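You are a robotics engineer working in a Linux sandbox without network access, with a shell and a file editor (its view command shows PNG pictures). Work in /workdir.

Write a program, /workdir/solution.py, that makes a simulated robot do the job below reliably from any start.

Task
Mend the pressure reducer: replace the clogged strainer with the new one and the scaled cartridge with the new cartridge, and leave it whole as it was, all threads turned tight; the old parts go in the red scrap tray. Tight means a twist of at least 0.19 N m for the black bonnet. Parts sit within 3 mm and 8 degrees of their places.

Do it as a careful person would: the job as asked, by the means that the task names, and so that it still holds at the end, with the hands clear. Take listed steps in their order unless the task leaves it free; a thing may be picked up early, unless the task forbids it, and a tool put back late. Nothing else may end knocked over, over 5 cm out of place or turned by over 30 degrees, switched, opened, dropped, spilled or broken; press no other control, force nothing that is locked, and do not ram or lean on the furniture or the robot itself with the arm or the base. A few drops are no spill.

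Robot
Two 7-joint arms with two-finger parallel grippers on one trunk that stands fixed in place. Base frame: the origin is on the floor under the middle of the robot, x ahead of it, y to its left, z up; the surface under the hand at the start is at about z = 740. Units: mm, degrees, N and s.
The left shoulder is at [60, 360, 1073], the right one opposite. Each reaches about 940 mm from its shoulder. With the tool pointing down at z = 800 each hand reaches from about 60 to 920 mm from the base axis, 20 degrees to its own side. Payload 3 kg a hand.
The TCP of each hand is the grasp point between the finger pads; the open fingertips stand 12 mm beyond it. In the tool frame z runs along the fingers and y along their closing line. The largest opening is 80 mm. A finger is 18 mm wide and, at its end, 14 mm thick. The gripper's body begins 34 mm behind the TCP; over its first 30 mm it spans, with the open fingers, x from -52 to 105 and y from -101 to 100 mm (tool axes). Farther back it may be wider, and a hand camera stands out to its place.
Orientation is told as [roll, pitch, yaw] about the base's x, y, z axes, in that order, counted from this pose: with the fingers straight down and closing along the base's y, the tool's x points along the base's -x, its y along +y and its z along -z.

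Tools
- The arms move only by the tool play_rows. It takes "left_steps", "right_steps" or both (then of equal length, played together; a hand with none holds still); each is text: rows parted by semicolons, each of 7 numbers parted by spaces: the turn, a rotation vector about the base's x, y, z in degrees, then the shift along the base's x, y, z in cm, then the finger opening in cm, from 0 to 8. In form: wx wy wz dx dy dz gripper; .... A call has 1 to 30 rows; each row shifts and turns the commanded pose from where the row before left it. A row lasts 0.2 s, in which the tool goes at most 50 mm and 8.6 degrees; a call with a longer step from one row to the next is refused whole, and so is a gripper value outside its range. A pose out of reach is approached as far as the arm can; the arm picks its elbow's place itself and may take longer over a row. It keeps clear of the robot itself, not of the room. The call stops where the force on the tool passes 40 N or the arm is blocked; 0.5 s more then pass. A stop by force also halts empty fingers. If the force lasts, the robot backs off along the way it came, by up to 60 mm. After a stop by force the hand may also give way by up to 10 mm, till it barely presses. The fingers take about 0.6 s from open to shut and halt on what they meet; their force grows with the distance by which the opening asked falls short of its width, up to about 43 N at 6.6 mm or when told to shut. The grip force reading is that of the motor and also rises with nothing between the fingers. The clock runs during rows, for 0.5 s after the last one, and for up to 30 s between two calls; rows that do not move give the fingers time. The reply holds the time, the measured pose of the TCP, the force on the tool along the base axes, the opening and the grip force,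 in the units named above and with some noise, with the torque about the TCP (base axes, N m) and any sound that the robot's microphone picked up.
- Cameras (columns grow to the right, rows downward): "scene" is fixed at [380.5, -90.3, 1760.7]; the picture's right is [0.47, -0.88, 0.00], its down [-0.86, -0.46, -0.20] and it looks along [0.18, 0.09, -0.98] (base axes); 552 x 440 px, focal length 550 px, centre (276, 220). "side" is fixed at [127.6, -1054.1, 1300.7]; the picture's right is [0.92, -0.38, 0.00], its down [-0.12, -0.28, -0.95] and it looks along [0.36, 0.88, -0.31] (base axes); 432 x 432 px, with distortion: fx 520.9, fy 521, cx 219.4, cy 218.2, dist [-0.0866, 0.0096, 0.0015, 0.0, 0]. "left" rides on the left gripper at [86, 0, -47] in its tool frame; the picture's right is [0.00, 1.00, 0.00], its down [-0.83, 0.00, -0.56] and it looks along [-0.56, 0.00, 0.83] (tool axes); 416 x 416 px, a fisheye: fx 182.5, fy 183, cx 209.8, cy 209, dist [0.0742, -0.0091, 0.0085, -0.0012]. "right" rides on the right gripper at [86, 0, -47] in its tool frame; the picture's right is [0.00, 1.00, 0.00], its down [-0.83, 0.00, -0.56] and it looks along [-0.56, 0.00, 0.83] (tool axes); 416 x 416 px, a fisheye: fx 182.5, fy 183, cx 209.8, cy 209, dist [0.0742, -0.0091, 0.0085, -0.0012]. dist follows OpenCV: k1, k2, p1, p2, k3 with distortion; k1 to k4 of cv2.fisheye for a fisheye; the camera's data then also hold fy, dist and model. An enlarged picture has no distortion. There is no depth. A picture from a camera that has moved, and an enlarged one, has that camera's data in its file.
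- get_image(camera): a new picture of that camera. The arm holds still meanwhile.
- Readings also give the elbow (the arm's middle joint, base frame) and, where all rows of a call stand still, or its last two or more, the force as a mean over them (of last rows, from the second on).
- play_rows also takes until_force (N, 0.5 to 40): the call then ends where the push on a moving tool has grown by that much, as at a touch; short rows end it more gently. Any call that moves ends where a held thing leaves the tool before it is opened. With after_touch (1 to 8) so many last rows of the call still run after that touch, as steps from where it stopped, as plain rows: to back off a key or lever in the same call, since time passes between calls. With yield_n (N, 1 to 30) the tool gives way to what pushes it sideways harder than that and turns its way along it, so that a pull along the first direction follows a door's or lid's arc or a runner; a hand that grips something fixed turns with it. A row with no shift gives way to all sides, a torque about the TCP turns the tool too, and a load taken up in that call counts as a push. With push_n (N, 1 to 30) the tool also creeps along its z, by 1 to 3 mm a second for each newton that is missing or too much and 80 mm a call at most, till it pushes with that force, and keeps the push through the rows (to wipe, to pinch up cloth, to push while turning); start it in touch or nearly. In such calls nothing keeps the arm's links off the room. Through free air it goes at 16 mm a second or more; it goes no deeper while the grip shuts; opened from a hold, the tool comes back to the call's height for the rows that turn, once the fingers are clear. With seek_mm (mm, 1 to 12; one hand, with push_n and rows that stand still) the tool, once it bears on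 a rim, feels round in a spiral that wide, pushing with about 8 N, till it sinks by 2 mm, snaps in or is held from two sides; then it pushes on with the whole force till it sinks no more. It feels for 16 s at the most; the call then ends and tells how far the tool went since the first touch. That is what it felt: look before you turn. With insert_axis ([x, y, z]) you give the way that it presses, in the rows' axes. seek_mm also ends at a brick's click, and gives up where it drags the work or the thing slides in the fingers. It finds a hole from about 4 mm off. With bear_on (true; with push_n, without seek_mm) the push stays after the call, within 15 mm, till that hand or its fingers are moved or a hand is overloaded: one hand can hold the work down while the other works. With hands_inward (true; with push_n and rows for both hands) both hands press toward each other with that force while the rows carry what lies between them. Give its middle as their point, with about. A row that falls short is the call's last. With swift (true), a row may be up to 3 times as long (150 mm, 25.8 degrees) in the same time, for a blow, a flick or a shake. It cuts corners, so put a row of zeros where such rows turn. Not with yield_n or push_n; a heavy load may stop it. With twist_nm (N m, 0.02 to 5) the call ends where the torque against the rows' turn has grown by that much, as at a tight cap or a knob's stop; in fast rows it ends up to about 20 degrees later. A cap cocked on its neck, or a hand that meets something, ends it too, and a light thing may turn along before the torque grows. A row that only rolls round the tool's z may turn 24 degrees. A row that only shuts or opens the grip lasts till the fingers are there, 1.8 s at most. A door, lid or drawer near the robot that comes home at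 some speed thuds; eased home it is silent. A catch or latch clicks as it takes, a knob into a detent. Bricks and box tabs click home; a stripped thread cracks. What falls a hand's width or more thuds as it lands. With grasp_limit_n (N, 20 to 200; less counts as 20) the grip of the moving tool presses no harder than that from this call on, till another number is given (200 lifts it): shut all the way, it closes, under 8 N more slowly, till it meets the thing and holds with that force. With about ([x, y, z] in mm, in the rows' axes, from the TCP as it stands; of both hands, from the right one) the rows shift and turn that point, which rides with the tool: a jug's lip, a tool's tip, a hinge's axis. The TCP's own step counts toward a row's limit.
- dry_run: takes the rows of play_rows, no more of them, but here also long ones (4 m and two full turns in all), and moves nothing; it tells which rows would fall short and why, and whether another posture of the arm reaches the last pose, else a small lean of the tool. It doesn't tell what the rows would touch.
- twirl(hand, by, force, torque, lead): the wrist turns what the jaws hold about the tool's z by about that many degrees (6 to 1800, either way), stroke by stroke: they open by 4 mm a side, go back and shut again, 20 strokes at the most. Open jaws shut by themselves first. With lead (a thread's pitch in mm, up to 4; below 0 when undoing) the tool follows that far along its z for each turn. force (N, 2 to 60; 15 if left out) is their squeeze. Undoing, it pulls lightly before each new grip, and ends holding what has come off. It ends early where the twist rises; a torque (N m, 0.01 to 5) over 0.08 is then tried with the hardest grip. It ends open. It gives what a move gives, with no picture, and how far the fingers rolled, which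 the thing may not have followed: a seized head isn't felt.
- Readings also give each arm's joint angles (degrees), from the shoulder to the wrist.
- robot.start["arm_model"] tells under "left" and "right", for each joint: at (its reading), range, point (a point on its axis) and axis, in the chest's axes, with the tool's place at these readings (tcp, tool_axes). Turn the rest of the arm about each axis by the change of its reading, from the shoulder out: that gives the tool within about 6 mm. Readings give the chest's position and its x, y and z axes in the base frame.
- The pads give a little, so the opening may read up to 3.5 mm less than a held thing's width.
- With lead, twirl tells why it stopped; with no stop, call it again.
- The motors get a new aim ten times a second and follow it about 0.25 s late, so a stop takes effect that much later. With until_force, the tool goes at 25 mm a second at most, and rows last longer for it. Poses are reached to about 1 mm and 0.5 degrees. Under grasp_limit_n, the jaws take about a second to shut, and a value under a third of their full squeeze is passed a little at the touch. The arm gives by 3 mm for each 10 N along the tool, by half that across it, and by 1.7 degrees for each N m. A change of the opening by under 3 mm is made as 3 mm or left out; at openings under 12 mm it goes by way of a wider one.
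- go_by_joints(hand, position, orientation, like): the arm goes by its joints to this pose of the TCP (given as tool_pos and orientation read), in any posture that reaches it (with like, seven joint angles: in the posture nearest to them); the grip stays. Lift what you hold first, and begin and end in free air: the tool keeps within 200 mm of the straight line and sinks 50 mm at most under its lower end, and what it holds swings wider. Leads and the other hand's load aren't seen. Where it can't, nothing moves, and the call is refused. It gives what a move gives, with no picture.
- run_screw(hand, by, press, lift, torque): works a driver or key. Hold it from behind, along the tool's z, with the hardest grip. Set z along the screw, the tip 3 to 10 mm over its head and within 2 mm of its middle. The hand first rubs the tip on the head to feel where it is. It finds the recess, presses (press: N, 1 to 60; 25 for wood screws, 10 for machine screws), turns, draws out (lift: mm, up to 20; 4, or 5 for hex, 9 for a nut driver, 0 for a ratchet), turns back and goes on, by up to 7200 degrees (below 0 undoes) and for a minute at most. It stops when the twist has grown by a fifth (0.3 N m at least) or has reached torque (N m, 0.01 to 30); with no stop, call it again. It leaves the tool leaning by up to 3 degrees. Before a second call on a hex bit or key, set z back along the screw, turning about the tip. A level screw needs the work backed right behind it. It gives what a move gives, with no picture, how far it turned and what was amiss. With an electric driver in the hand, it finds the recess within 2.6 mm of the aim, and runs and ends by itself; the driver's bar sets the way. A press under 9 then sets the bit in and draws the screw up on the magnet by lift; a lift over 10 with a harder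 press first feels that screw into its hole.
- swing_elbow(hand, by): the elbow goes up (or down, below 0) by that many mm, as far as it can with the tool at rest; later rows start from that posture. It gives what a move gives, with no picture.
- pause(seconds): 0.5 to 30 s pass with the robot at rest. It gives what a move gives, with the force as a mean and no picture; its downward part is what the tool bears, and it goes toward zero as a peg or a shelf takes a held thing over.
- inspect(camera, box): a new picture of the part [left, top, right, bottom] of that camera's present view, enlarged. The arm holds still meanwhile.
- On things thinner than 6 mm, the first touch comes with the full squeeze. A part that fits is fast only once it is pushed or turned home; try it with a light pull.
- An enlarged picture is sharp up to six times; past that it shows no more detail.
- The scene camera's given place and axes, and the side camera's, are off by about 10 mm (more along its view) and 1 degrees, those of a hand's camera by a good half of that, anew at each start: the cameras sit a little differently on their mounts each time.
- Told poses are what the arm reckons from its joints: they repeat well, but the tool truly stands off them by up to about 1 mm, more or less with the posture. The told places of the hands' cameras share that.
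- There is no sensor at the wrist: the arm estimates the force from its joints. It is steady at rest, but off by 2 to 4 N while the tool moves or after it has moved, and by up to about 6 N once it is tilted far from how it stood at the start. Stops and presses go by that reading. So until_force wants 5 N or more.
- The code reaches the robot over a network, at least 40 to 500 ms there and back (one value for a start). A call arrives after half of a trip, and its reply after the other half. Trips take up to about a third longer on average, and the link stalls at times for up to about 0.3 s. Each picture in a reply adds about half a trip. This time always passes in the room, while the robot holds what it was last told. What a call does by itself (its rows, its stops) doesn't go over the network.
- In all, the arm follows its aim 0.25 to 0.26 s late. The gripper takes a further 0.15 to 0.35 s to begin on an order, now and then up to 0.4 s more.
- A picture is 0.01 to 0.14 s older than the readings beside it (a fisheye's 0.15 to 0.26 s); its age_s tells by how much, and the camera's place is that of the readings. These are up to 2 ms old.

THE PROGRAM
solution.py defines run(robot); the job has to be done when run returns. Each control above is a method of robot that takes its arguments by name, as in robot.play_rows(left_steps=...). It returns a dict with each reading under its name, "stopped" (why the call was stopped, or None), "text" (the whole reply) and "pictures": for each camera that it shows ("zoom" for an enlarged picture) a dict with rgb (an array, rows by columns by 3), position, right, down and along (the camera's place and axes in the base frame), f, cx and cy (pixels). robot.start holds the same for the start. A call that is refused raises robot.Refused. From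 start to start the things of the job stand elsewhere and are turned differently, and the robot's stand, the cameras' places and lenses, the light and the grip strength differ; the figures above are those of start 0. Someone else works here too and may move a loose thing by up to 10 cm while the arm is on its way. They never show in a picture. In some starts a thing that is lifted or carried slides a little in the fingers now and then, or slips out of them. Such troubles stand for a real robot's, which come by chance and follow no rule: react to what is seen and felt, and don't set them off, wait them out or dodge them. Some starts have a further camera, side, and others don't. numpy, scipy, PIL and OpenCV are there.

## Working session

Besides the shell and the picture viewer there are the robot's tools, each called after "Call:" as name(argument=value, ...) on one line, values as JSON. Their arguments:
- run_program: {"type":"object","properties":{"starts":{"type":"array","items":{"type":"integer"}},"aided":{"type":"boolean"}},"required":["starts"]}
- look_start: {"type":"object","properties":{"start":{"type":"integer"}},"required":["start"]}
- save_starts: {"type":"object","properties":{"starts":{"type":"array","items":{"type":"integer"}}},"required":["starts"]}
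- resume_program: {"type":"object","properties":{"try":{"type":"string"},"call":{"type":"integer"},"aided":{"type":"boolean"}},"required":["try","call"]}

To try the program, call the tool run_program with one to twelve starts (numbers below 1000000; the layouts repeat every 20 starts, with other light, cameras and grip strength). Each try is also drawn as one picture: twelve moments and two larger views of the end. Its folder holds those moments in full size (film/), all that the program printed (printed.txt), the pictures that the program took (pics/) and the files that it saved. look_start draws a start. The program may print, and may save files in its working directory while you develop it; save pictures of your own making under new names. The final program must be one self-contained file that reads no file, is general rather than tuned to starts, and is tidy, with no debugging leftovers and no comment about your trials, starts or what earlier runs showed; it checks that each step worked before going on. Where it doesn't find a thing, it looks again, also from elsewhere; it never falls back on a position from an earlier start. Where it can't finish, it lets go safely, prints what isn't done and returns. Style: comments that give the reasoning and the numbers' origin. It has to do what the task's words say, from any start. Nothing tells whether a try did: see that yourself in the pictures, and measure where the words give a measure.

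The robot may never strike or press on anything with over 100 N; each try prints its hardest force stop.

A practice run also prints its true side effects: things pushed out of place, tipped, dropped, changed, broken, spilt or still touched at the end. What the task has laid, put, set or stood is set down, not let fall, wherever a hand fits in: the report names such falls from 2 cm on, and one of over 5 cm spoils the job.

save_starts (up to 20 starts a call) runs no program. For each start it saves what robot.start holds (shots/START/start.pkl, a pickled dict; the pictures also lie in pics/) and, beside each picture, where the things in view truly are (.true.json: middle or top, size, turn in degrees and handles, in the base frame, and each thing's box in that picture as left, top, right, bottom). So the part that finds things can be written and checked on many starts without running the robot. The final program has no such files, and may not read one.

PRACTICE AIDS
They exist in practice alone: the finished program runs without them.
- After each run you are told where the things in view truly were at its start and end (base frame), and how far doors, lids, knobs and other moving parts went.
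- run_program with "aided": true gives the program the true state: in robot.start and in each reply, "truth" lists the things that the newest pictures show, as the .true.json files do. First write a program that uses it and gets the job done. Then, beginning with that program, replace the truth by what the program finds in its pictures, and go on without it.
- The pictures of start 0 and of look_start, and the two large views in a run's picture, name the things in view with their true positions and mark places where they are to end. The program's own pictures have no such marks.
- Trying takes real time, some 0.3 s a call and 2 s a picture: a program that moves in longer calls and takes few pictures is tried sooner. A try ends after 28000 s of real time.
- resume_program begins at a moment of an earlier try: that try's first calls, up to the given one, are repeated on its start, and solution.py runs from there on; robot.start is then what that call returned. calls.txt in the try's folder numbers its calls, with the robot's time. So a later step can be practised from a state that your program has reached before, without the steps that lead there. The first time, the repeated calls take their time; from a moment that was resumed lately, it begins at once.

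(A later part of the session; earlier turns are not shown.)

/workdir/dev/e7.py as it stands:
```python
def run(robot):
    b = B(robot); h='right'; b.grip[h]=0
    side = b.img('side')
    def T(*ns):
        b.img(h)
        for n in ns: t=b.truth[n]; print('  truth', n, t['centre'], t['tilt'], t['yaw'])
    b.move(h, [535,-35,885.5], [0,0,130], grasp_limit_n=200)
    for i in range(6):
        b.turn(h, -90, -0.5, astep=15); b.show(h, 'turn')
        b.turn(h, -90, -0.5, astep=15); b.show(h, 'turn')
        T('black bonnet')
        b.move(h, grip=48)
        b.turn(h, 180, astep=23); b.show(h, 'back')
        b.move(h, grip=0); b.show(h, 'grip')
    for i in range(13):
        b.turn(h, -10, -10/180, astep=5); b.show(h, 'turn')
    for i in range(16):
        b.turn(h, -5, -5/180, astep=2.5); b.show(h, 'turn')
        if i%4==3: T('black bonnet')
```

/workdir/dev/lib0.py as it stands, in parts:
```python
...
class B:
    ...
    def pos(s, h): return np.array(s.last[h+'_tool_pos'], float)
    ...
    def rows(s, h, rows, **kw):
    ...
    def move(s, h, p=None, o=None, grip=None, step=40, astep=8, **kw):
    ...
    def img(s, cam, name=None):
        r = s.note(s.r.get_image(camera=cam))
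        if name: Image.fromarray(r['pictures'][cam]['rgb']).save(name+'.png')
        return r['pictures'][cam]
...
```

```bash
cd /workdir/runs/; ls; cat 010*/printed.txt | grep -v '^left_'| cut -c1-600; head -24 011*/printed.txt
```

```text
002_start2
003_start2
004_start2
005_start2
006_start2
007_start2
008_start2
009_start2
010_start2
010_start23
err [ 0.42 -0.79 -0.34] [-0.1, 0.0, 0.1]
   servo [-0.18  0.11 -0.24] [-0.1, 0.0, 0.0] 6.5
   servo [-0.08  0.11 -0.04] [-0.1, 0.0, 0.0] 7.4
   servo [-0.08  0.11 -0.04] [-0.1, 0.0, 0.0] 8.3
   servo [-0.08  0.11 -0.14] [-0.1, 0.0, 0.0] 9.2
   down [-0.08  0.31 -5.64] [0.0, 0.0, 0.0]
   down [  0.02   0.31 -11.94] [-0.1, 0.0, 0.0]
   down [ -0.38   0.21 -18.04] [-0.1, 0.0, 0.0]
err [-0.06 -0.23 -0.51] [-0.1, -0.1, 0.0]
   servo [-0.06 -0.43  0.59] [0.0, 0.0, 0.0] 15.1
   servo [ 0.04 -0.43 -0.51] [-0.1, 0.0, 0.0] 16.0
   servo [-0.16  0.67 -0.31] [-0.1, 0.0, 0.0] 16.9
   servo [ 0.24 -0.53  0.79] [0.0, 0.0, 0.0] 17.9
   down [ 0.24 -0.33 -5.91] [-0.1, 0.0, 0.0]
   down [  0.24  -0.33 -12.11] [-0.1, 0.0, 0.0]
   down [  0.54  -0.43 -17.51] [-0.1, 0.0, 0.0]
err [ 0.03 -0.48 -0.44] [-0.1, 0.1, 0.1]
   servo [-0.07 -0.68 -0.44] [-0.1, 0.0, 0.0] 23.6
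   servo [-0.07  0.82  0.16] [-0.1, 0.0, 0.0] 24.5
   servo [ 0.53 -0.28 -0.24] [-0.1, 0.0, 0.0] 25.4
   servo [ 0.53 -0.28 -0.14] [-0.1, 0.0, 0.0] 26.3
   down [ 0.03 -0.48 -5.14] [-0.1, 0.0, 0.0]
   down [  0.03  -0.58 -11.44] [-0.1, 0.0, 0.0]
   down [  0.13   0.02 -17.44] [-0.1, 0.0, 0.0]
err [ 0.3  -0.83 -0.21] [-0.1, 0.1, 0.0]
   servo [-0.1  -0.03 -0.51] [-0.1, 0.0, 0.0] 32.0
   servo [-0.1  -0.03 -0.61] [-0.1, 0.0, 0.0] 32.9
   servo [0.8  0.07 0.49] [-0.1, 0.0, 0.0] 33.8
   servo [-0.5  -0.33  0.59] [-0.1, 0.0, 0.0] 34.7
   down [-0.1  -0.13 -5.71] [-0.1, 0.0, 0.0]
   down [ -0.8   -0.23 -11.81] [-0.1, 0.0, 0.0]
   down [ -0.5   -0.13 -17.81] [-0.1, 0.0, 0.0]
err [ 0.6  -1.04 -1.19] [0.0, 0.0, 0.0]
   servo [-0.2   0.26  0.31] [-0.1, 0.0, 0.0] 40.6
   servo [-0.1   0.16  0.21] [-0.1, 0.0, 0.0] 41.5
   servo [-0.1   0.26  0.21] [-0.1, 0.0, 0.0] 42.4
   servo [ 0.5  -0.84  0.31] [-0.1, 0.0, 0.0] 43.3
   down [ 0.6  -0.64 -6.09] [-0.1, 0.0, 0.0]
   down [  0.5   -0.74 -12.09] [-0.1, 0.0, 0.0]
   down [  0.4   -0.64 -18.09] [-0.1, 0.0, 0.0]
dict_keys(['stopped', 'text', 'taken', 'truth', 'pictures'])
taken
time: 49.2
right_tool_pos: [549.6, -54.3, 951.0]
right_orientation: [-0.1, 0.0, 0.0]
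right_wrist_force: [-0.8, 2.3, -0.3]
right_mean force: [-0.65, 2.29, -0.35]
right_torque: [-0.28, -0.09, 0.25]
right_finger_gap: 80.1
right_gripper_force: 0.1
right_joint angles: [16.6, 13.9, 15.8, 119.9, -5.2, 46.9, 35.5]
right_elbow: [199.8, -295.2, 1360.9]
chest position: [-0.2, 0.0, 1073.0]
chest axes: [[1.0, 0.0, 0.0], [0.0, 1.0, 0.0], [0.0, 0.0, 1.0]]
[[-0.27, -0.09, 0.25], [-0.28, -0.09, 0.25], [-0.27, -0.09, 0.25], [-0.28, -0.08, 0.25], [-0.27, -0.08, 0.25], [-0.28, -0.1, 0.25]]
right hand would fall short: row 2 (row 2: joint 7 at its end (1 is at the shoulder); short by 556.0 mm and 0.0 degrees; no clear posture reaches the last pose from here) dict_keys(['stopped', 'text', 'right hand would fall short', 'truth', 'pictures'])
every row is in reach dict_keys(['stopped', 'text', 'every row is in reach', 'truth', 'pictures'])
err [-0.28 -0.99  0.46] [0.0, 0.0, 0.0]
   servo [ 0.22  1.01 -0.54] [0.0, 0.0, 0.0] 8.3
   servo [ 0.52 -0.09 -0.74] [0.0, 0.0, 0.0] 9.4
   servo [-0.58 -0.29  0.46] [0.0, 0.0, 0.0] 10.5
   servo [0.52 0.11 0.66] [0.0, 0.0, 0.0] 11.7
   down [ 0.62  0.01 -6.04] [0.0, 0.0, 0.1]
   down [ 3.200e-01  1.000e-02 -1.174e+01] [0.0, 0.0, 0.1]
   down [ 4.200e-01  1.000e-02 -1.844e+01] [0.0, 0.0, 0.1]
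err [ 0.04 -0.43 -0.01] [0.0, -0.1, 0.0]
   servo [-0.26  0.47 -0.11] [0.0, 0.0, 0.0] 18.9
   servo [-0.06 -0.73 -0.01] [0.0, 0.0, 0.0] 20.0
   servo [ 0.64  0.57 -0.01] [0.0, 0.0, 0.0] 21.3
   servo [-0.26 -0.53  0.19] [0.0, 0.0, 0.0] 22.5
   down [-0.16 -0.43 -5.81] [0.0, 0.0, 0.1]
   down [ -0.06  -0.43 -12.11] [0.0, 0.0, 0.1]
   down [  0.14  -0.53 -17.91] [0.0, 0.0, 0.1]
err [ 0.53 -0.98  0.46] [0.0, 0.1, 0.1]
   servo [-0.77  0.82 -0.94] [0.0, 0.0, 0.1] 29.8
   servo [ 0.23 -0.18  0.16] [0.0, 0.0, 0.0] 30.9
   servo [ 0.13 -0.18  0.06] [0.0, 0.0, 0.1] 32.1
   servo [ 0.13 -0.18  0.06] [0.0, 0.0, 0.0] 33.2
   down [ 0.43  0.02 -5.94] [0.0, 0.0, 0.0]
   down [  0.53  -0.18 -12.14] [0.0, 0.0, 0.0]
   down [ -0.27  -0.08 -17.74] [0.0, 0.0, 0.1]
err [-0.1  -0.13 -0.21] [0.0, 0.1, 0.1]
   servo [-0.   -0.43 -0.51] [0.0, 0.0, 0.1] 40.2
   servo [ 0.4  -0.53 -0.01] [0.0, 0.0, 0.0] 41.4
   servo [0.3  0.77 0.29] [0.0, 0.0, 0.1] 42.5
   servo [-0.1  -0.13  0.09] [0.0, 0.0, 0.0] 43.7
   down [-0.1   0.17 -5.91] [0.0, 0.0, 0.0]
   down [ -0.4    0.07 -12.31] [0.0, 0.0, 0.0]
   down [ -0.1    0.17 -18.51] [0.0, 0.0, 0.1]
err [ 0.7   0.46 -0.29] [0.0, 0.0, 0.1]
   servo [-0.2  -0.84  0.01] [0.0, 0.0, 0.0] 51.8
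   servo [-0.4   0.66 -0.19] [0.0, 0.0, 0.1] 53.8
   servo [-0.2  -0.64 -0.29] [0.0, 0.0, 0.0] 54.9
   servo [ 0.2  -0.44  0.31] [0.0, 0.0, 0.0] 56.0
   down [ 0.6  -0.64 -5.39] [0.0, 0.0, 0.1]
   down [  0.2   -0.34 -11.59] [0.0, 0.0, 0.1]
   down [  0.5   -0.44 -17.39] [0.0, 0.0, 0.0]
dict_keys(['stopped', 'text', 'taken', 'truth', 'pictures'])
taken
time: 63.1
right_tool_pos: [549.8, -54.1, 951.8]
right_orientation: [0.0, 0.0, 0.1]
right_wrist_force: [0.0, -0.2, 1.0]
right_mean force: [0.04, -0.25, 1.06]
right_torque: [0.04, -0.06, -0.01]
right_finger_gap: 80.0
right_gripper_force: 0.1
right_joint angles: [14.9, 14.0, 17.6, 119.9, -5.7, 47.0, 35.9]
right_elbow: [201.0, -296.9, 1361.0]
chest position: [0.1, -0.0, 1073.1]
chest axes: [[1.0, 0.0, 0.0], [0.0, 1.0, 0.0], [0.0, 0.0, 1.0]]
[[0.05, -0.07, 0.0], [0.06, -0.06, 0.0], [0.05, -0.06, -0.01], [0.05, -0.06, -0.01], [0.04, -0.05, 0.0], [0.03, -0.07, 0.0]]
right hand would fall short: row 2 (row 2: joint 7 at its end (1 is at the shoulder); short by 558.0 mm and 0.0 degrees; no clear posture reaches the last pose from here) dict_keys(['stopped', 'text', 'right hand would fall short', 'truth', 'pictures'])
every row is in reach dict_keys(['stopped', 'text', 'every row is in reach', 'truth', 'pictures'])head: cannot open '011*/printed.txt' for reading: No such file or directory
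```

```bash
cd /workdir; sed -n 198,216p runs/008*/calls.txt | tr '\n' ';'; cat >> dev/lib0.py <<'EOF'
import builtins
_log = open('log.txt', 'w')
def print(*a):
    builtins.print(*a, file=_log, flush=True)
EOF
cat > dev/e9.py <<'EOF'
def run(robot):
    b = B(robot); h='right'; b.grip[h]=0
    V = np.array([535,-35,0.])
    def T(n='new strainer'):
        b.img(h); t=b.truth[n]; return t['centre'], t['tilt'], t['yaw']
    for o in [(0,0),(0,-.7),(.7,0),(-.7,0),(0,.7),(0,-1.4),(1.4,0),(-1.4,0)]:
        b.move(h, V+[o[0],o[1],863], [0,0,0], step=8)
        b.move(h, V+[o[0],o[1],857.5], step=4)
        p0=b.pos(h)
        r=b.rows(h, [[0,0,0,0,0,-0.1,0]]*6, until_force=5)
        print(o, 'from', p0, 'to', b.pos(h), b.last['right_wrist_force'], 'STOP' if r['stopped'] else 'free', T())
    for o in [(0,1.5),(1.5,0),(-1.5,0)]:
        b.move(h, V+[o[0],o[1],863], [0,0,0], step=8)
        b.move(h, V+[o[0],o[1],857.5], step=4)
        p0=b.pos(h); t0=b.last['time']
        r=b.rows(h, [[0,0,0,0,0,0,0]]*5, push_n=5, seek_mm=2)
        print('seek', o, 'from', p0, 'to', b.pos(h), b.last['right_wrist_force'], b.last['right_orientation'], b.last['time']-t0, T())
    for o in [(0,1.5),(1.5,0),(-1.5,0)]:
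        b.move(h, V+[o[0],o[1],863], [0,0,0], step=8)
        b.move(h, V+[o[0],o[1],857.5], step=4)
        p0=b.pos(h); t0=b.last['time']
        r=b.rows(h, [[0,0,0,0,0,0,0]]*15, push_n=5, yield_n=2)
        print('yield', o, 'from', p0, 'to', b.pos(h), b.last['right_wrist_force'], b.last['right_orientation'], b.last['time']-t0, T())
EOF
cat dev/lib0.py dev/e9.py > solution.py
```

```text
198 211.1 s get_image;199 212.8 s play_rows;200 214.7 s play_rows;201 216.0 s play_rows;202 216.2 s inspect;203 216.6 s get_image;204 216.9 s inspect;205 218.8 s play_rows;206 220.5 s play_rows;207 222.8 s play_rows;208 224.3 s play_rows;209 225.8 s play_rows;210 226.0 s inspect;211 226.4 s get_image;212 226.8 s inspect;213 227.1 s get_image;214 227.4 s get_image;215 228.4 s play_rows;216 229.9 s play_rows;
```

Call:
resume_program(try="008_start2", call=214, aided=true)

```text
start 2: the program ran to its end; ended at 310 s after 56 calls; force stops 0; side effects: pv strainer is still touched; picture: runs/011_start2/film.png
truly, at the start (base frame, mm): new strainer middle [450.0, -10.0, 759.0], turned 8.0 degrees; new cartridge middle [617.0, -148.0, 769.0], turned 52.0 degrees; black bonnet middle [535.0, -35.0, 857.0], turned -90.0 degrees; scrap top [464.0, 152.0, 744.0], turned -99.0 degrees; red scrap tray middle [464.0, 152.0, 754.0], turned -99.0 degrees; bright copper tee middle [447.0, 286.0, 749.0], turned 175.0 degrees; red-handled ball valve middle [504.0, 349.0, 765.0], turned -84.0 degrees; long cut tube middle [592.0, 260.0, 754.0], turned 0.0 degrees
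truly, at the end (base frame, mm): new strainer middle [534.0, -34.0, 821.0], turned 3.0 degrees; new cartridge middle [617.0, -148.0, 769.0], turned 52.0 degrees; yellow slip ring middle [661.0, -20.0, 744.0], turned -90.0 degrees; red valve spring middle [660.0, 101.0, 760.0], turned -90.0 degrees; brass spring plate middle [660.0, 101.0, 784.0], turned -90.0 degrees; black bonnet middle [419.0, -131.0, 791.0], turned -38.0 degrees; clogged strainer middle [439.0, 156.0, 763.0], turned -99.0 degrees; scaled cartridge middle [488.0, 148.0, 773.0], turned -98.0 degrees; scrap top [465.0, 152.0, 744.0], turned -99.0 degrees; red scrap tray middle [465.0, 152.0, 754.0], turned -99.0 degrees; pressure reducer leaflet middle [828.0, -24.0, 873.0], turned -96.0 degrees; long cut tube middle [592.0, 260.0, 754.0], turned 0.0 degrees; long cut tube middle [640.0, 260.0, 754.0], turned 0.0 degrees; bright copper tee middle [447.0, 286.0, 749.0], turned 175.0 degrees; long cut tube middle [688.0, 260.0, 754.0], turned 0.0 degrees; red-handled ball valve middle [504.0, 349.0, 765.0], turned -84.0 degrees
```

```bash
cd /workdir/runs/011*; grep -v 'changed by as much' log.txt | cut -c1-400
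```

```text
(0, 0) from [534.7 -34.8 857.7] to [535.  -34.9 851. ] [2.2, 0.4, 0.8] free ([534.0, -35.0, 826.0], 1, 9.0)
(0, -0.7) from [535.1 -35.9 856.9] to [534.8 -35.6 850.7] [-0.4, -0.6, 0.4] free ([534.0, -35.0, 826.0], 1, 9.0)
(0.7, 0) from [535.7 -35.1 857.4] to [535.7 -35.2 851.4] [0.3, 1.5, 1.3] free ([535.0, -35.0, 827.0], 1, 9.0)
(-0.7, 0) from [534.4 -34.9 857.6] to [534.3 -35.1 851. ] [-0.9, 0.7, 0.7] free ([534.0, -35.0, 826.0], 1, 9.0)
(0, 0.7) from [534.4 -34.2 857.3] to [534.5 -34.3 851.7] [-2.2, 0.7, -0.4] free ([534.0, -34.0, 827.0], 2, 9.0)
(0, -1.4) from [534.5 -36.2 856.9] to [535.  -35.9 851.6] [-1.3, 3.3, 1.9] free ([535.0, -36.0, 827.0], 1, 8.0)
(1.4, 0) from [536.2 -34.5 857.3] to [535.7 -34.8 855.8] [1.6, 1.2, -0.9] STOP ([535.0, -35.0, 831.0], 1, 8.0)
(-1.4, 0) from [533.9 -34.9 857.2] to [533.9 -34.6 851.9] [0.4, 1.5, 2.1] free ([534.0, -35.0, 827.0], 2, 8.0)
   >> ['stopped in row 5 (right hand): it sank and bears again, or is held from two sides; the commanded pose is now the measured one']
seek (0, 1.5) from [534.9 -33.4 857.5] to [535.  -34.6 828. ] [0.1, 0.6, 3.7] [-0.2, -0.2, -0.2] 5.7000000000000455 ([534.0, -34.0, 804.0], 0, 8.0)
   >> ['stopped in row 5 (right hand): it sank and bears again, or is held from two sides; the commanded pose is now the measured one']
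seek (1.5, 0) from [536.5 -34.5 857.3] to [536.2 -34.9 828. ] [0.7, 0.4, 2.1] [-0.1, -0.3, -0.3] 5.100000000000023 ([536.0, -35.0, 804.0], 0, 7.0)
   >> ['stopped in row 5 (right hand): it sank and bears again, or is held from two sides; the commanded pose is now the measured one']
seek (-1.5, 0) from [534.1 -35.2 857.6] to [536.1 -34.1 827.6] [-0.7, -1.1, 0.9] [-0.3, 0.1, 0.2] 8.600000000000023 ([535.0, -34.0, 804.0], 0, 6.0)
yield (0, 1.5) from [535.2 -33.5 856.7] to [535.1 -34.5 842.7] [1.6, -2.4, 0.8] [1.1, 0.2, -0.3] 3.7999999999999545 ([535.0, -34.0, 819.0], 1, 4.0)
yield (1.5, 0) from [536.8 -34.7 857.2] to [536.2 -34.7 830.7] [1.1, 0.2, 0.3] [0.9, 0.0, 0.3] 3.6999999999999886 ([535.0, -34.0, 806.0], 0, 4.0)
yield (-1.5, 0) from [533.6 -35.  857.5] to [534.2 -33.9 845.5] [1.0, -1.3, 1.3] [-0.4, 0.4, -0.1] 3.6999999999999886 ([534.0, -34.0, 821.0], 3, 3.0)
```

```bash
cd /workdir; cat > dev/a1.py <<'EOF'
import math, pickle, builtins
import numpy as np, cv2
from scipy.spatial.transform import Rotation
_log = open('log.txt', 'w')
def log(*a): builtins.print(*a, file=_log, flush=True)
DOWN = np.diag([-1.0, 1.0, -1.0])
TABLE = 740.0
def attitude(yaw, pitch=0.0):
    return Rotation.from_euler('xyz', [0, pitch, yaw], degrees=True).as_matrix() @ DOWN
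class Dropped(Exception): pass
class Arm:
    def __init__(s, robot, side):
        s.robot, s.side = robot, side
        s.read(robot.start); s.aim = s.pos.copy(); s.yaw = robot.start[side+'_orientation'][2]; s.aim_rot = s.rot.copy(); s.opening = 80
    def read(s, r):
        k = s.side + '_'
        s.pos = np.array(r[k+'tool_pos']); s.rpy = r[k+'orientation']
        s.rot = Rotation.from_euler('xyz', s.rpy, degrees=True).as_matrix() @ DOWN
        s.gap = r[k+'finger_gap']; s.force = np.array(r[k+'wrist_force']); s.torque = np.array(r[k+'torque']); s.last = r
    def play(s, rows, **o):
        text = '; '.join(' '.join('%.4f' % v for v in (*w, *(np.array(d)/10), s.opening/10)) for w, d in rows)
        r = s.robot.play_rows(**{s.side+'_steps': text}, **o)
        s.read(r)
        extra = r['text'].split('chest axes')[1].split('\n')[1:]
        if extra and 'changed by as much' not in extra[0]: log('   >>', r['time'], s.pos, s.gap, extra)
        if r['stopped'] or 'push_n' in o:
            s.aim, s.aim_rot = s.pos.copy(), s.rot.copy()
            s.yaw += (s.rpy[2] - s.yaw + 180) % 360 - 180
        else:
            for w, d in rows:
                s.aim = s.aim + d; s.yaw += w[2]; s.aim_rot = Rotation.from_rotvec(w, degrees=True).as_matrix() @ s.aim_rot
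        return r['stopped']
    def go(s, pos=None, yaw=None, step=35, turn=8, settle=0, **o):
        pos = s.aim if pos is None else np.array(pos, float)
        yaw = s.yaw if yaw is None else yaw
        n = max(1, math.ceil(np.linalg.norm(pos-s.aim)/step), math.ceil(abs(yaw-s.yaw)/turn))
        w = np.array([0, 0, (yaw-s.yaw)/n]); d = (pos-s.aim)/n
        fix = Rotation.from_matrix(attitude(s.yaw) @ s.aim_rot.T).as_rotvec(degrees=True); fix[2] = 0
        rows = [(w, d)]*n + [(np.zeros(3), np.zeros(3))]*settle
        if np.linalg.norm(fix) > 0.05: rows = [(fix, np.zeros(3))] + rows
        for i in range(0, len(rows), 30):
            st = s.play(rows[i:i+30], **o)
            if st: return st
    def to_z(s, z, **o): return s.go([*s.aim[:2], z], **o)
    def grip(s, opening, **o):
        s.opening = opening
        return s.play([(np.zeros(3), np.zeros(3))], **o)
    def show(s, tag): log(tag, 't', s.last['time'], s.pos, s.rpy, 'F', s.force, 'T', s.torque, 'gap', s.gap, s.last[s.side+'_gripper_force'])
def project(c, P):
    P = np.asarray(P, float) - c['position']
    x, y, z = P @ c['right'], P @ c['down'], P @ c['along']
    r = np.hypot(x, y); t = np.arctan2(r, z); k = c['dist']
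    td = t*(1+k[0]*t**2+k[1]*t**4+k[2]*t**6+k[3]*t**8)
    return np.stack([c['f']*x/np.maximum(r,1e-9)*td+c['cx'], c['fy']*y/np.maximum(r,1e-9)*td+c['cy']], -1)
NAMES = dict(bonnet='black bonnet', spring='red valve spring', ring='yellow slip ring', oldc='scaled cartridge', olds='clogged strainer', news='new strainer', newc='new cartridge')
# radius, height, grip height, seat height, width
P = dict(bonnet=(24.5,102,73,66,36), spring=(12.5,55,26,92,24), ring=(18.5,8,13,89,37), oldc=(18.5,59,56,49,14), olds=(18.5,39,44,44,37), news=(18.5,39,44,44,37), newc=(18.5,59,56,49,14))
YAWS = np.arange(-45, 181, 15.)
def gaps(xy, z, yaws, obst, leaf):
    """xy (n,2) -> clearance (n, yaws)"""
    xy = np.atleast_2d(xy); a = np.radians(np.atleast_1d(yaws)); c, s = np.cos(a), np.sin(a)
    out = np.full((len(xy), len(a)), 200.)
    for x, y, r, top in obst:
        dx, dy = x-xy[:, :1], y-xy[:, 1:2]
        u, v = -(dx*c+dy*s), -dx*s+dy*c
        if top > z+34-6: out = np.minimum(out, np.hypot(np.maximum(np.maximum(u-105, -52-u), 0), np.maximum(abs(v)-101, 0))-r)
        if top > z-12-6: out = np.minimum(out, np.hypot(np.maximum(abs(u)-12, 0), np.maximum(abs(v)-45, 0))-r)
    p, n = leaf
    for u in (-52, 105):
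        for v in (-101, 101):
            cx, cy = xy[:, :1]-u*c-v*s, xy[:, 1:2]-u*s+v*c
            out = np.minimum(out, (p[0]-cx)*n[0]+(p[1]-cy)*n[1]+0.45*(z+34-TABLE))
    return out
class Job:
    def __init__(s, robot):
        s.robot = robot; s.arm = Arm(robot, 'right'); s.truth = {}; s.data = []
        s.note(robot.start); s.cam = robot.start['pictures']['right']
    def note(s, r):
        for t in r.get('truth', []):
            n = t['name']; o = s.truth.get(n)
            if o and 'centre' in t and n in ('new strainer','new cartridge','red scrap tray','black bonnet','red valve spring','yellow slip ring','pressure reducer leaflet') and n != getattr(s, 'held', None) and np.linalg.norm(np.array(o['centre'])-t['centre']) > 6:
                log('   MOVED', n, o['centre'], t['centre'], t['tilt'], 'arm', s.arm.pos)
            s.truth[n] = t
    def keep(s, tag, p, r):
        p = dict(p); p['rgb'] = cv2.imencode('.png', p['rgb'])[1]
        s.data.append(dict(tag=tag, pic=p, pos=s.arm.pos.copy(), rot=s.arm.rot.copy(), gap=s.arm.gap, truth=dict(s.truth)))
    def wide(s, tag):
        r = s.robot.get_image(camera='right'); s.note(r); s.keep(tag, r['pictures']['right'], r)
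    def zoom(s, tag, pt, rad):
        a = s.arm
        c = dict(s.cam); c['position'] = a.pos + a.rot @ [86, 0, -47]; c['right'] = a.rot @ [0,1,0]; c['down'] = a.rot @ [-.827,0,-.562]; c['along'] = a.rot @ [-.562,0,.827]
        u, v = project(c, pt); half = 190*math.atan(rad/np.linalg.norm(np.array(pt)-c['position']))
        r = s.robot.inspect(camera='right', box=[int(max(0,u-half)), int(max(0,v-half)), int(min(416,u+half)), int(min(416,v+half))]); s.note(r); s.keep(tag, r['pictures']['zoom'], r)
    def foot(s, n):
        t = s.truth[NAMES[n]]; return np.array([*t['centre'][:2], t['foot_top_z'][0]])
    def obst(s, skip=None):
        V = s.V; o = [(V[0], V[1], 23, 816)] + [(V[0], V[1]+d, 18, 790) for d in (-80,-55,-30,30,55,80)]
        for n in P:
            if n != skip and NAMES[n] in s.truth:
                f = s.foot(n); o.append((f[0], f[1], P[n][0], f[2]+P[n][1]))
        return o
    def travel(s, xy, z, yaw, held=None):
        a = s.arm; o = s.obst(held)
        path = np.linspace([*a.aim[:2], a.yaw], [*xy, yaw], 30)
        h = max(z, a.aim[2])
        if held:
            for x, y, r, top in o + [(*s.truth['scrap']['top'][:2], 70, 768)]:
                if np.min(np.hypot(path[:,0]-x, path[:,1]-y)) < r + P[held][0] + 10: h = max(h, top + P[held][2] + 10)
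        while h < 1100 and min(gaps(p[:2], h, p[2], o, s.leaf)[0,0] for p in path) < 10: h += 10
        for st in (lambda: a.to_z(h), lambda: a.go([*xy, h], yaw), lambda: a.to_z(z, settle=1)):
            r = st()
            if r: raise Dropped(r)
    def best_yaw(s, xy, z, skip):
        g = gaps(xy, z, YAWS, s.obst(skip), s.leaf)[0]
        k = np.argmax(np.minimum(g, 25) - 0.03*abs(YAWS-s.arm.yaw) - 0.02*abs(YAWS))
        log('  yaw', YAWS[k], 'clear', round(g[k],1))
        return YAWS[k]
    def spot(s, n):
        V = s.V
        gx, gy = np.meshgrid(np.arange(-105, 200, 10.), np.arange(-150, 200, 10.)); c = np.stack([gx.ravel(), gy.ravel()], 1) + V
        o = s.obst(n) + [(V[0], V[1], 23, 887 if n == 'bonnet' else 848)]
        tray = s.truth['scrap']['top']
        free = np.minimum((s.leaf[0]-c) @ s.leaf[1] - 20, np.hypot(*(c-tray[:2]).T)-70)
        free = np.minimum(free, np.hypot(np.maximum(abs(c[:,0]-V[0])-32, 0), np.maximum(abs(c[:,1]-V[1])-95, 0)))
        for x, y, r, top in o: free = np.minimum(free, np.hypot(c[:,0]-x, c[:,1]-y)-r)
        score = np.minimum(np.minimum(free-P[n][0], gaps(c, TABLE+P[n][2], YAWS, o, s.leaf).max(1)), 25)
        later = [(s.foot(m)[:2], TABLE+P[m][2], m) for m in ('news', 'newc', 'bonnet', 'spring') if m != n and NAMES[m] in s.truth and s.foot(m)[2] < 750] + [(np.array(tray[:2]), 788, None)]
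        best = None
        for k in np.argsort(-(score - 0.03*np.hypot(*(c-V).T)))[:400]:
            v = min([score[k]] + [gaps(p, z, YAWS, [q for q in s.obst(m) if q[3] <= 850 or m in ('bonnet',)] + [(*c[k], P[n][0], TABLE+P[n][1])], s.leaf).max() for p, z, m in later])
            v2 = v - 0.03*np.hypot(*(c[k]-V))
            if best is None or v2 > best[0]: best = (v2, v, c[k])
        log('spot', n, best[2], best[2]-V, round(best[1],1))
        return best[2]
    def look(s, tag, n, foot=None):
        f = s.foot(n) if foot is None else foot
        s.zoom(tag, f+[0,0,P[n][1]/2], max(P[n][1]/2, P[n][0])+16)
    def inhand(s, tag, n):
        a = s.arm
        s.zoom(tag, a.pos+[0,0,-P[n][2]/2-3], P[n][2]/2+26)
        t = s.truth[NAMES[n]]
        log('   inhand', tag, (s.foot(n)+[0,0,P[n][2]]-a.pos).round(1), 'tilt', t['tilt'], 'gap', a.gap)
    def approach(s, n):
        a = s.arm
        for k in range(4):
            f = s.foot(n); z = f[2]+P[n][2]
            yaw = 0 if np.hypot(*(f[:2]-s.V)) < 10 else s.best_yaw(f[:2], z, n)
            a.opening = P[n][4]+20
            s.travel(f[:2], max(z+45, f[2]+P[n][1]+25), yaw)
            s.wide('wide before '+n); s.look('before '+n, n, f)
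            if np.linalg.norm(s.foot(n)-f) < 3: break
        st = a.to_z(z, step=12)
        s.look('at '+n, n, f)
    def take(s, n):
        a = s.arm
        s.approach(n)
        a.grip(0, grasp_limit_n=200); a.show('grip '+n); s.held = NAMES[n]
        s.inhand('gripped '+n, n)
    def lift(s, n, clear):
        a = s.arm
        st = a.to_z(a.aim[2]+clear+6, step=10)
        if st: raise Dropped(st)
        s.inhand('lifted '+n, n)
    def put(s, n, foot, depth, yaw):
        a = s.arm; z = foot[2]+P[n][2]
        s.travel(foot[:2], z+depth+14, yaw, n)
        s.wide('wide over '+n); s.inhand('over '+n, n)
        off = s.foot(n)+[0,0,P[n][2]]-a.pos
        if np.linalg.norm(off) < 1.6: off *= 0
        a.go([*(foot[:2]-off[:2]), z+depth+4-off[2]], step=5)
        st = a.to_z(z-3-off[2], step=1.5 if depth < 40 else 3, until_force=6); a.show('down '+n)
        if st and 'changed by' not in st: raise Dropped(st)
        if a.pos[2]+off[2] > z+2 and n != 'bonnet':
            a.play([(np.zeros(3), np.zeros(3))]*5, push_n=5, seek_mm=2.5); a.show('seek '+n)
        s.inhand('down '+n, n)
    def release(s, n):
        a = s.arm
        a.grip(P[n][4]+16); f = s.foot(n); s.held = None
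        a.to_z(max(a.aim[2]+45, f[2]+P[n][1]+25), step=20, settle=1)
        s.look('after '+n, n); t = s.truth[NAMES[n]]; log('   placed', n, t['centre'], t['tilt'])
    def run(s):
        a = s.arm
        Arm(s.robot, 'left').go([400, 480, 1150], 0)
        a.go([560, -20, 1080], 0, settle=1); s.wide('survey0')
        r = s.robot.get_image(camera='scene'); s.note(r); s.keep('scene', r['pictures']['scene'], r)
        s.V = V = s.foot('bonnet')[:2]
        a.go([V[0]+86, V[1], 1040], 0, settle=1); s.wide('survey1'); s.zoom('survey1z', [V[0]+60, V[1], 740], 220)
        t = s.truth['pressure reducer leaflet']; an = math.radians(t['yaw']+90); nrm = np.array([math.cos(an), math.sin(an)])
        s.leaf = (np.array(t['centre'][:2]) - 96.5*nrm, nrm)
        for yaw, dx, z in ((0, 60, 1000), (180, 0, 940), (90, 0, 940), (0, 0, 940), (-60, 0, 940)):
            a.go([V[0]+dx, V[1], z], yaw, settle=1); s.look('calib', 'bonnet')
        a.opening = 55; a.go([*V, 879], -50, step=15); s.look('calib', 'bonnet'); s.held = NAMES['bonnet']
        for i in range(7):
            a.grip(0, grasp_limit_n=200); a.go(a.aim+[0,0,1], 130, turn=8)
            if i in (0, 6): a.show('undo'); s.inhand('undo', 'bonnet')
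            if i < 6:
                a.grip(48); a.play([(np.array([0,0,-22.5]), np.zeros(3))]*8)
        s.lift('bonnet', 76)
        for n, clear in (('bonnet', 0), ('spring', 16), ('ring', 19)):
            if n != 'bonnet': s.take(n); s.lift(n, clear)
            p = s.spot(n); s.put(n, np.array([*p, TABLE]), 0, s.best_yaw(p, TABLE+P[n][2], n)); s.release(n)
        for n, clear, side in (('oldc', 34, 1), ('olds', 32, -1)):
            s.take(n); s.lift(n, clear)
            for k in range(3):
                t = s.truth['scrap']; an = math.radians(t['yaw']+90); p = np.array(t['top'][:2]) + side*26*np.array([math.cos(an), math.sin(an)])
                yaw = (t['yaw']+90+45) % 180 - 45
                yaws = [y for y in (yaw, yaw+180) if y <= 185]
                g = gaps(p, 744+P[n][2], yaws, s.obst(n), s.leaf)[0]; yaw = yaws[int(np.argmax(np.minimum(g, 20)))]; log('  tray yaw', yaw, g)
                s.travel(p, 744+P[n][2]+45, yaw, n); s.wide('tray')
                if s.truth['scrap']['top'] == t['top']: break
            s.put(n, np.array([*p, 744]), 0, yaw); s.release(n)
        s.travel(V, 870, 0); s.zoom('body', [*V, 805], 40)
        for n, depth in (('news', 32), ('newc', 34), ('ring', 19), ('spring', 16), ('bonnet', 74)):
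            s.take(n); s.lift(n, 10)
            s.put(n, np.array([*V, TABLE+P[n][3]+(7 if n == 'bonnet' else 0)]), depth, 130 if n == 'bonnet' else 0)
            if n != 'bonnet': s.release(n)
        for i in range(9):
            a.go([*V, a.aim[2]], 130)
            t0 = a.torque[2]
            st = a.play([(np.array([0,0,-7.5]), np.array([0,0,-1/24]))]*24, twist_nm=0.3); a.show('screw'); 
            if st: break
            a.grip(48); a.play([(np.array([0,0,22.5]), np.zeros(3))]*8); a.grip(0)
        s.release('bonnet'); log(s.truth['black bonnet'])
def run(robot):
    j = Job(robot)
    try:
        j.run()
    except Dropped as e:
        log('DROPPED', j.held, e, j.arm.pos)
        robot.pause(seconds=2)
        j.arm.opening = 80
        j.wide('dropped0'); j.arm.to_z(1000); j.wide('dropped1'); r = robot.get_image(camera='scene'); j.note(r)
        for n in list(NAMES.values())+['brass spring plate']: log('    ', j.truth.get(n))
    finally:
        pickle.dump(j.data, open('data.pkl', 'wb'))
EOF
cp dev/a1.py solution.py
```

```text
(no output)
```

Call:
run_program(starts=[3,12], aided=true)

```text
start 3: the program ran to its end; ended at 98 s after 53 calls; force stops 1, the hardest at 43 N; side effects: none; picture: runs/012_start3/film.png
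truly, at the start (base frame, mm): new strainer middle [568.0, -181.0, 759.0], turned 88.0 degrees; new cartridge middle [695.0, -132.0, 769.0], turned 8.0 degrees; black bonnet middle [535.0, -35.0, 857.0], turned -90.0 degrees; scrap top [487.0, 174.0, 744.0], turned -54.0 degrees; long cut tube middle [592.0, 260.0, 754.0], turned 0.0 degrees; red scrap tray middle [487.0, 174.0, 754.0], turned -54.0 degrees; red-handled ball valve middle [504.0, 349.0, 765.0], turned -84.0 degrees; bright copper tee middle [447.0, 286.0, 749.0], turned 175.0 degrees; long cut tube middle [640.0, 260.0, 754.0], turned 0.0 degrees; long cut tube middle [688.0, 260.0, 754.0], turned 0.0 degrees; bright end cap middle [452.0, 395.0, 747.0], turned 90.0 degrees; bright copper elbow middle [517.0, 456.0, 749.0], turned 155.0 degrees; bright end cap middle [444.0, 450.0, 747.0], turned 90.0 degrees; bright end cap middle [450.0, 505.0, 747.0], turned 90.0 degrees
truly, at the end (base frame, mm): new strainer middle [568.0, -181.0, 759.0], turned 88.0 degrees; new cartridge middle [695.0, -132.0, 769.0], turned 8.0 degrees; black bonnet middle [535.0, -35.0, 864.0], turned 81.0 degrees; scrap top [487.0, 174.0, 744.0], turned -54.0 degrees; red scrap tray middle [487.0, 174.0, 754.0], turned -54.0 degrees; pressure reducer leaflet middle [854.0, -30.0, 873.0], turned -92.0 degrees; long cut tube middle [592.0, 260.0, 754.0], turned 0.0 degrees; long cut tube middle [640.0, 260.0, 754.0], turned 0.0 degrees; blue-handled ball valve middle [484.0, 562.0, 765.0], turned -98.0 degrees; bright end cap middle [444.0, 450.0, 747.0], turned 90.0 degrees; bright end cap middle [450.0, 505.0, 747.0], turned 90.0 degrees; bright end cap middle [452.0, 395.0, 747.0], turned 90.0 degrees; long cut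 tube middle [688.0, 260.0, 754.0], turned 0.0 degrees; bright copper tee middle [447.0, 286.0, 749.0], turned 175.0 degrees; bright copper elbow middle [517.0, 456.0, 749.0], turned 155.0 degrees; red-handled ball valve middle [504.0, 349.0, 765.0], turned -84.0 degrees

start 12: the program ran to its end; ended at 387 s after 302 calls; force stops 0; side effects: none; picture: runs/012_start12/film.png
truly, at the start (base frame, mm): new strainer middle [717.0, -67.0, 759.0], turned 91.0 degrees; new cartridge middle [469.0, -162.0, 769.0], turned -175.0 degrees; black bonnet middle [535.0, -85.0, 857.0], turned -90.0 degrees; scrap top [507.0, 86.0, 744.0], turned -77.0 degrees; red-handled ball valve middle [504.0, 299.0, 765.0], turned -84.0 degrees; long cut tube middle [592.0, 210.0, 754.0], turned 0.0 degrees; bright copper tee middle [447.0, 236.0, 749.0], turned 175.0 degrees; long cut tube middle [640.0, 210.0, 754.0], turned 0.0 degrees; red scrap tray middle [507.0, 86.0, 754.0], turned -77.0 degrees; bright end cap middle [452.0, 345.0, 747.0], turned 90.0 degrees; long cut tube middle [688.0, 210.0, 754.0], turned 0.0 degrees
truly, at the end (base frame, mm): new strainer middle [535.0, -85.0, 803.0], turned 106.0 degrees; new cartridge middle [535.0, -85.0, 818.0], turned -175.0 degrees; black bonnet middle [535.0, -85.0, 857.0], turned -51.0 degrees; clogged strainer middle [481.0, 81.0, 763.0], turned -77.0 degrees; scaled cartridge middle [533.0, 93.0, 773.0], turned -77.0 degrees; scrap top [507.0, 86.0, 744.0], turned -77.0 degrees; red scrap tray middle [507.0, 86.0, 754.0], turned -77.0 degrees; long cut tube middle [592.0, 210.0, 754.0], turned 0.0 degrees; long cut tube middle [640.0, 210.0, 754.0], turned 0.0 degrees; long cut tube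 middle [688.0, 210.0, 754.0], turned 0.0 degrees; bright copper tee middle [447.0, 236.0, 749.0], turned 175.0 degrees; pressure reducer leaflet middle [916.0, -85.0, 873.0], turned -89.0 degrees; blue-handled ball valve middle [484.0, 512.0, 765.0], turned -98.0 degrees; bright end cap middle [450.0, 455.0, 747.0], turned 90.0 degrees; bright end cap middle [444.0, 400.0, 747.0], turned 90.0 degrees; medium cut tube middle [558.0, 572.0, 778.0], turned 90.0 degrees
```

```bash
cd /workdir/runs/; cut -c1-330 012_start3/log.txt; grep -E 'MOVED|DROP|>>|spot|placed' 012_start12/log.txt | cut -c1-300
```

```text
undo t 30.7 [534.5 -34.2 879.9] [-0.1, 0.0, 130.3] F [-2.9  3.7  3.4] T [-0.14 -0.08  0.11] gap 36.0 39.0
   inhand undo [ 0.5 -0.8  0.1] tilt 0 gap 36.0
undo t 91.6 [534.2 -33.8 880.9] [0.1, 0.2, 130.6] F [-2.6  2.4  6.7] T [-0.26  0.11  0.03] gap 36.0 38.6
   inhand undo [ 0.8 -1.2  5.1] tilt 0 gap 36.0
   >> 92.9 [534.  -34.  883.7] 36.0 ['stops so far: 1, the hardest at 43 N', 'stopped in row 4 (right hand): the force on the tool passed its limit at 43 N (the readings are from after the stop); the commanded pose is now the measured one']
DROPPED black bonnet stopped in row 4 (right hand): the force on the tool passed its limit at 43 N (the readings are from after the stop); the commanded pose is now the measured one [534.  -34.  883.7]
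   >> 97.5 [533.2 -34.5 998.3] 79.9 ['stops so far: 1, the hardest at 43 N']
     {'name': 'black bonnet', 'centre': [535.0, -35.0, 864.0], 'size': [49.0, 49.0, 102.0], 'yaw': 81.0, 'tilt': 0, 'foot_top_z': [813.0, 915.0]}
     None
     None
     None
     None
     {'name': 'new strainer', 'centre': [568.0, -181.0, 759.0], 'size': [37.0, 37.0, 39.0], 'yaw': 88.0, 'tilt': 0, 'foot_top_z': [740.0, 779.0]}
     {'name': 'new cartridge', 'centre': [695.0, -132.0, 769.0], 'size': [37.0, 37.0, 59.0], 'yaw': 8.0, 'tilt': 0, 'foot_top_z': [740.0, 799.0]}
     None
spot bonnet [ 620. -195.] [  85. -110.] 25.0
   placed bonnet [620.0, -195.0, 791.0] 0
spot spring [450. -25.] [-85.  60.] 25.0
   placed spring [450.0, -25.0, 760.0] 0
spot ring [640. -35.] [105.  50.] 25.0
   placed ring [640.0, -34.0, 744.0] 0
   placed oldc [533.0, 93.0, 773.0] 0
   placed olds [481.0, 81.0, 763.0] 0
   placed news [536.0, -85.0, 803.0] 0
   placed newc [535.0, -85.0, 818.0] 0
   placed ring [536.0, -84.0, 833.0] 0
   placed spring [535.0, -85.0, 852.0] 0
   >> 384.8 [535.3 -85.3 886.1] 35.3 ['stopped in row 24 (right hand): the torque grew by the amount asked; the commanded pose is now the measured one']
   MOVED black bonnet [535.0, -85.0, 864.0] [535.0, -85.0, 857.0] 0 arm [535.  -85.3 940.8]
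   placed bonnet [535.0, -85.0, 857.0] 0
```

```bash
cd /workdir; python3 - <<'EOF'
s=open('dev/a1.py').read()
s=s.replace("""        text = '; '.join(' '.join('%.4f' % v for v in (*w, *(np.array(d)/10), s.opening/10)) for w, d in rows)
""","""        tot = np.round(np.cumsum([[*w, *(np.array(d)/10)] for w, d in rows], 0), 2)
        q = np.diff(tot, axis=0, prepend=np.zeros((1, 6))); rows = [(v[:3], v[3:]*10) for v in q]
        text = '; '.join(' '.join('%.2f' % v for v in (*w, *(np.array(d)/10), s.opening/10)) for w, d in rows)
""")
s=s.replace("""        for i in range(7):
            a.grip(0, grasp_limit_n=200); a.go(a.aim+[0,0,1], 130, turn=8)
            if i in (0, 6): a.show('undo'); s.inhand('undo', 'bonnet')
            if i < 6:
                a.grip(48); a.play([(np.array([0,0,-22.5]), np.zeros(3))]*8)
""","""        for i in range(6):
            a.grip(0, grasp_limit_n=200); a.go(a.aim+[0,0,7/6], 175, turn=15)
            if i in (0, 5): a.show('undo'); s.inhand('undo', 'bonnet')
            if i < 5:
                a.grip(48); a.play([(np.array([0,0,-22.5]), np.zeros(3))]*10)
""")
s=s.replace("""            st = a.play([(np.array([0,0,-7.5]), np.array([0,0,-1/24]))]*24, twist_nm=0.3); a.show('screw'); 
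            if st: break
""","""            st = a.play([(np.array([0,0,-12]), np.array([0,0,-1/15]))]*15, twist_nm=0.3, grasp_limit_n=28); a.show('screw'); log('   lag', round(a.rpy[2]-a.yaw, 2))
            if i >= 5: s.inhand('screw', 'bonnet'); log('   yaw', s.truth['black bonnet']['yaw'])
            if st:
                a.grip(48); a.show('open'); a.go(yaw=60, turn=20); a.show('back'); a.grip(0); a.show('shut')
                for k in range(10):
                    a.go(yaw=a.yaw-6, turn=3); a.show('  tight'); log('   lag', round(a.rpy[2]-a.yaw, 2))
                    if k % 2: s.wide('tight'); log('   yaw', s.truth['black bonnet']['yaw'])
                break
""")
open('dev/a1.py','w').write(s)
EOF
cp dev/a1.py solution.py
```

```text
(no output)
```

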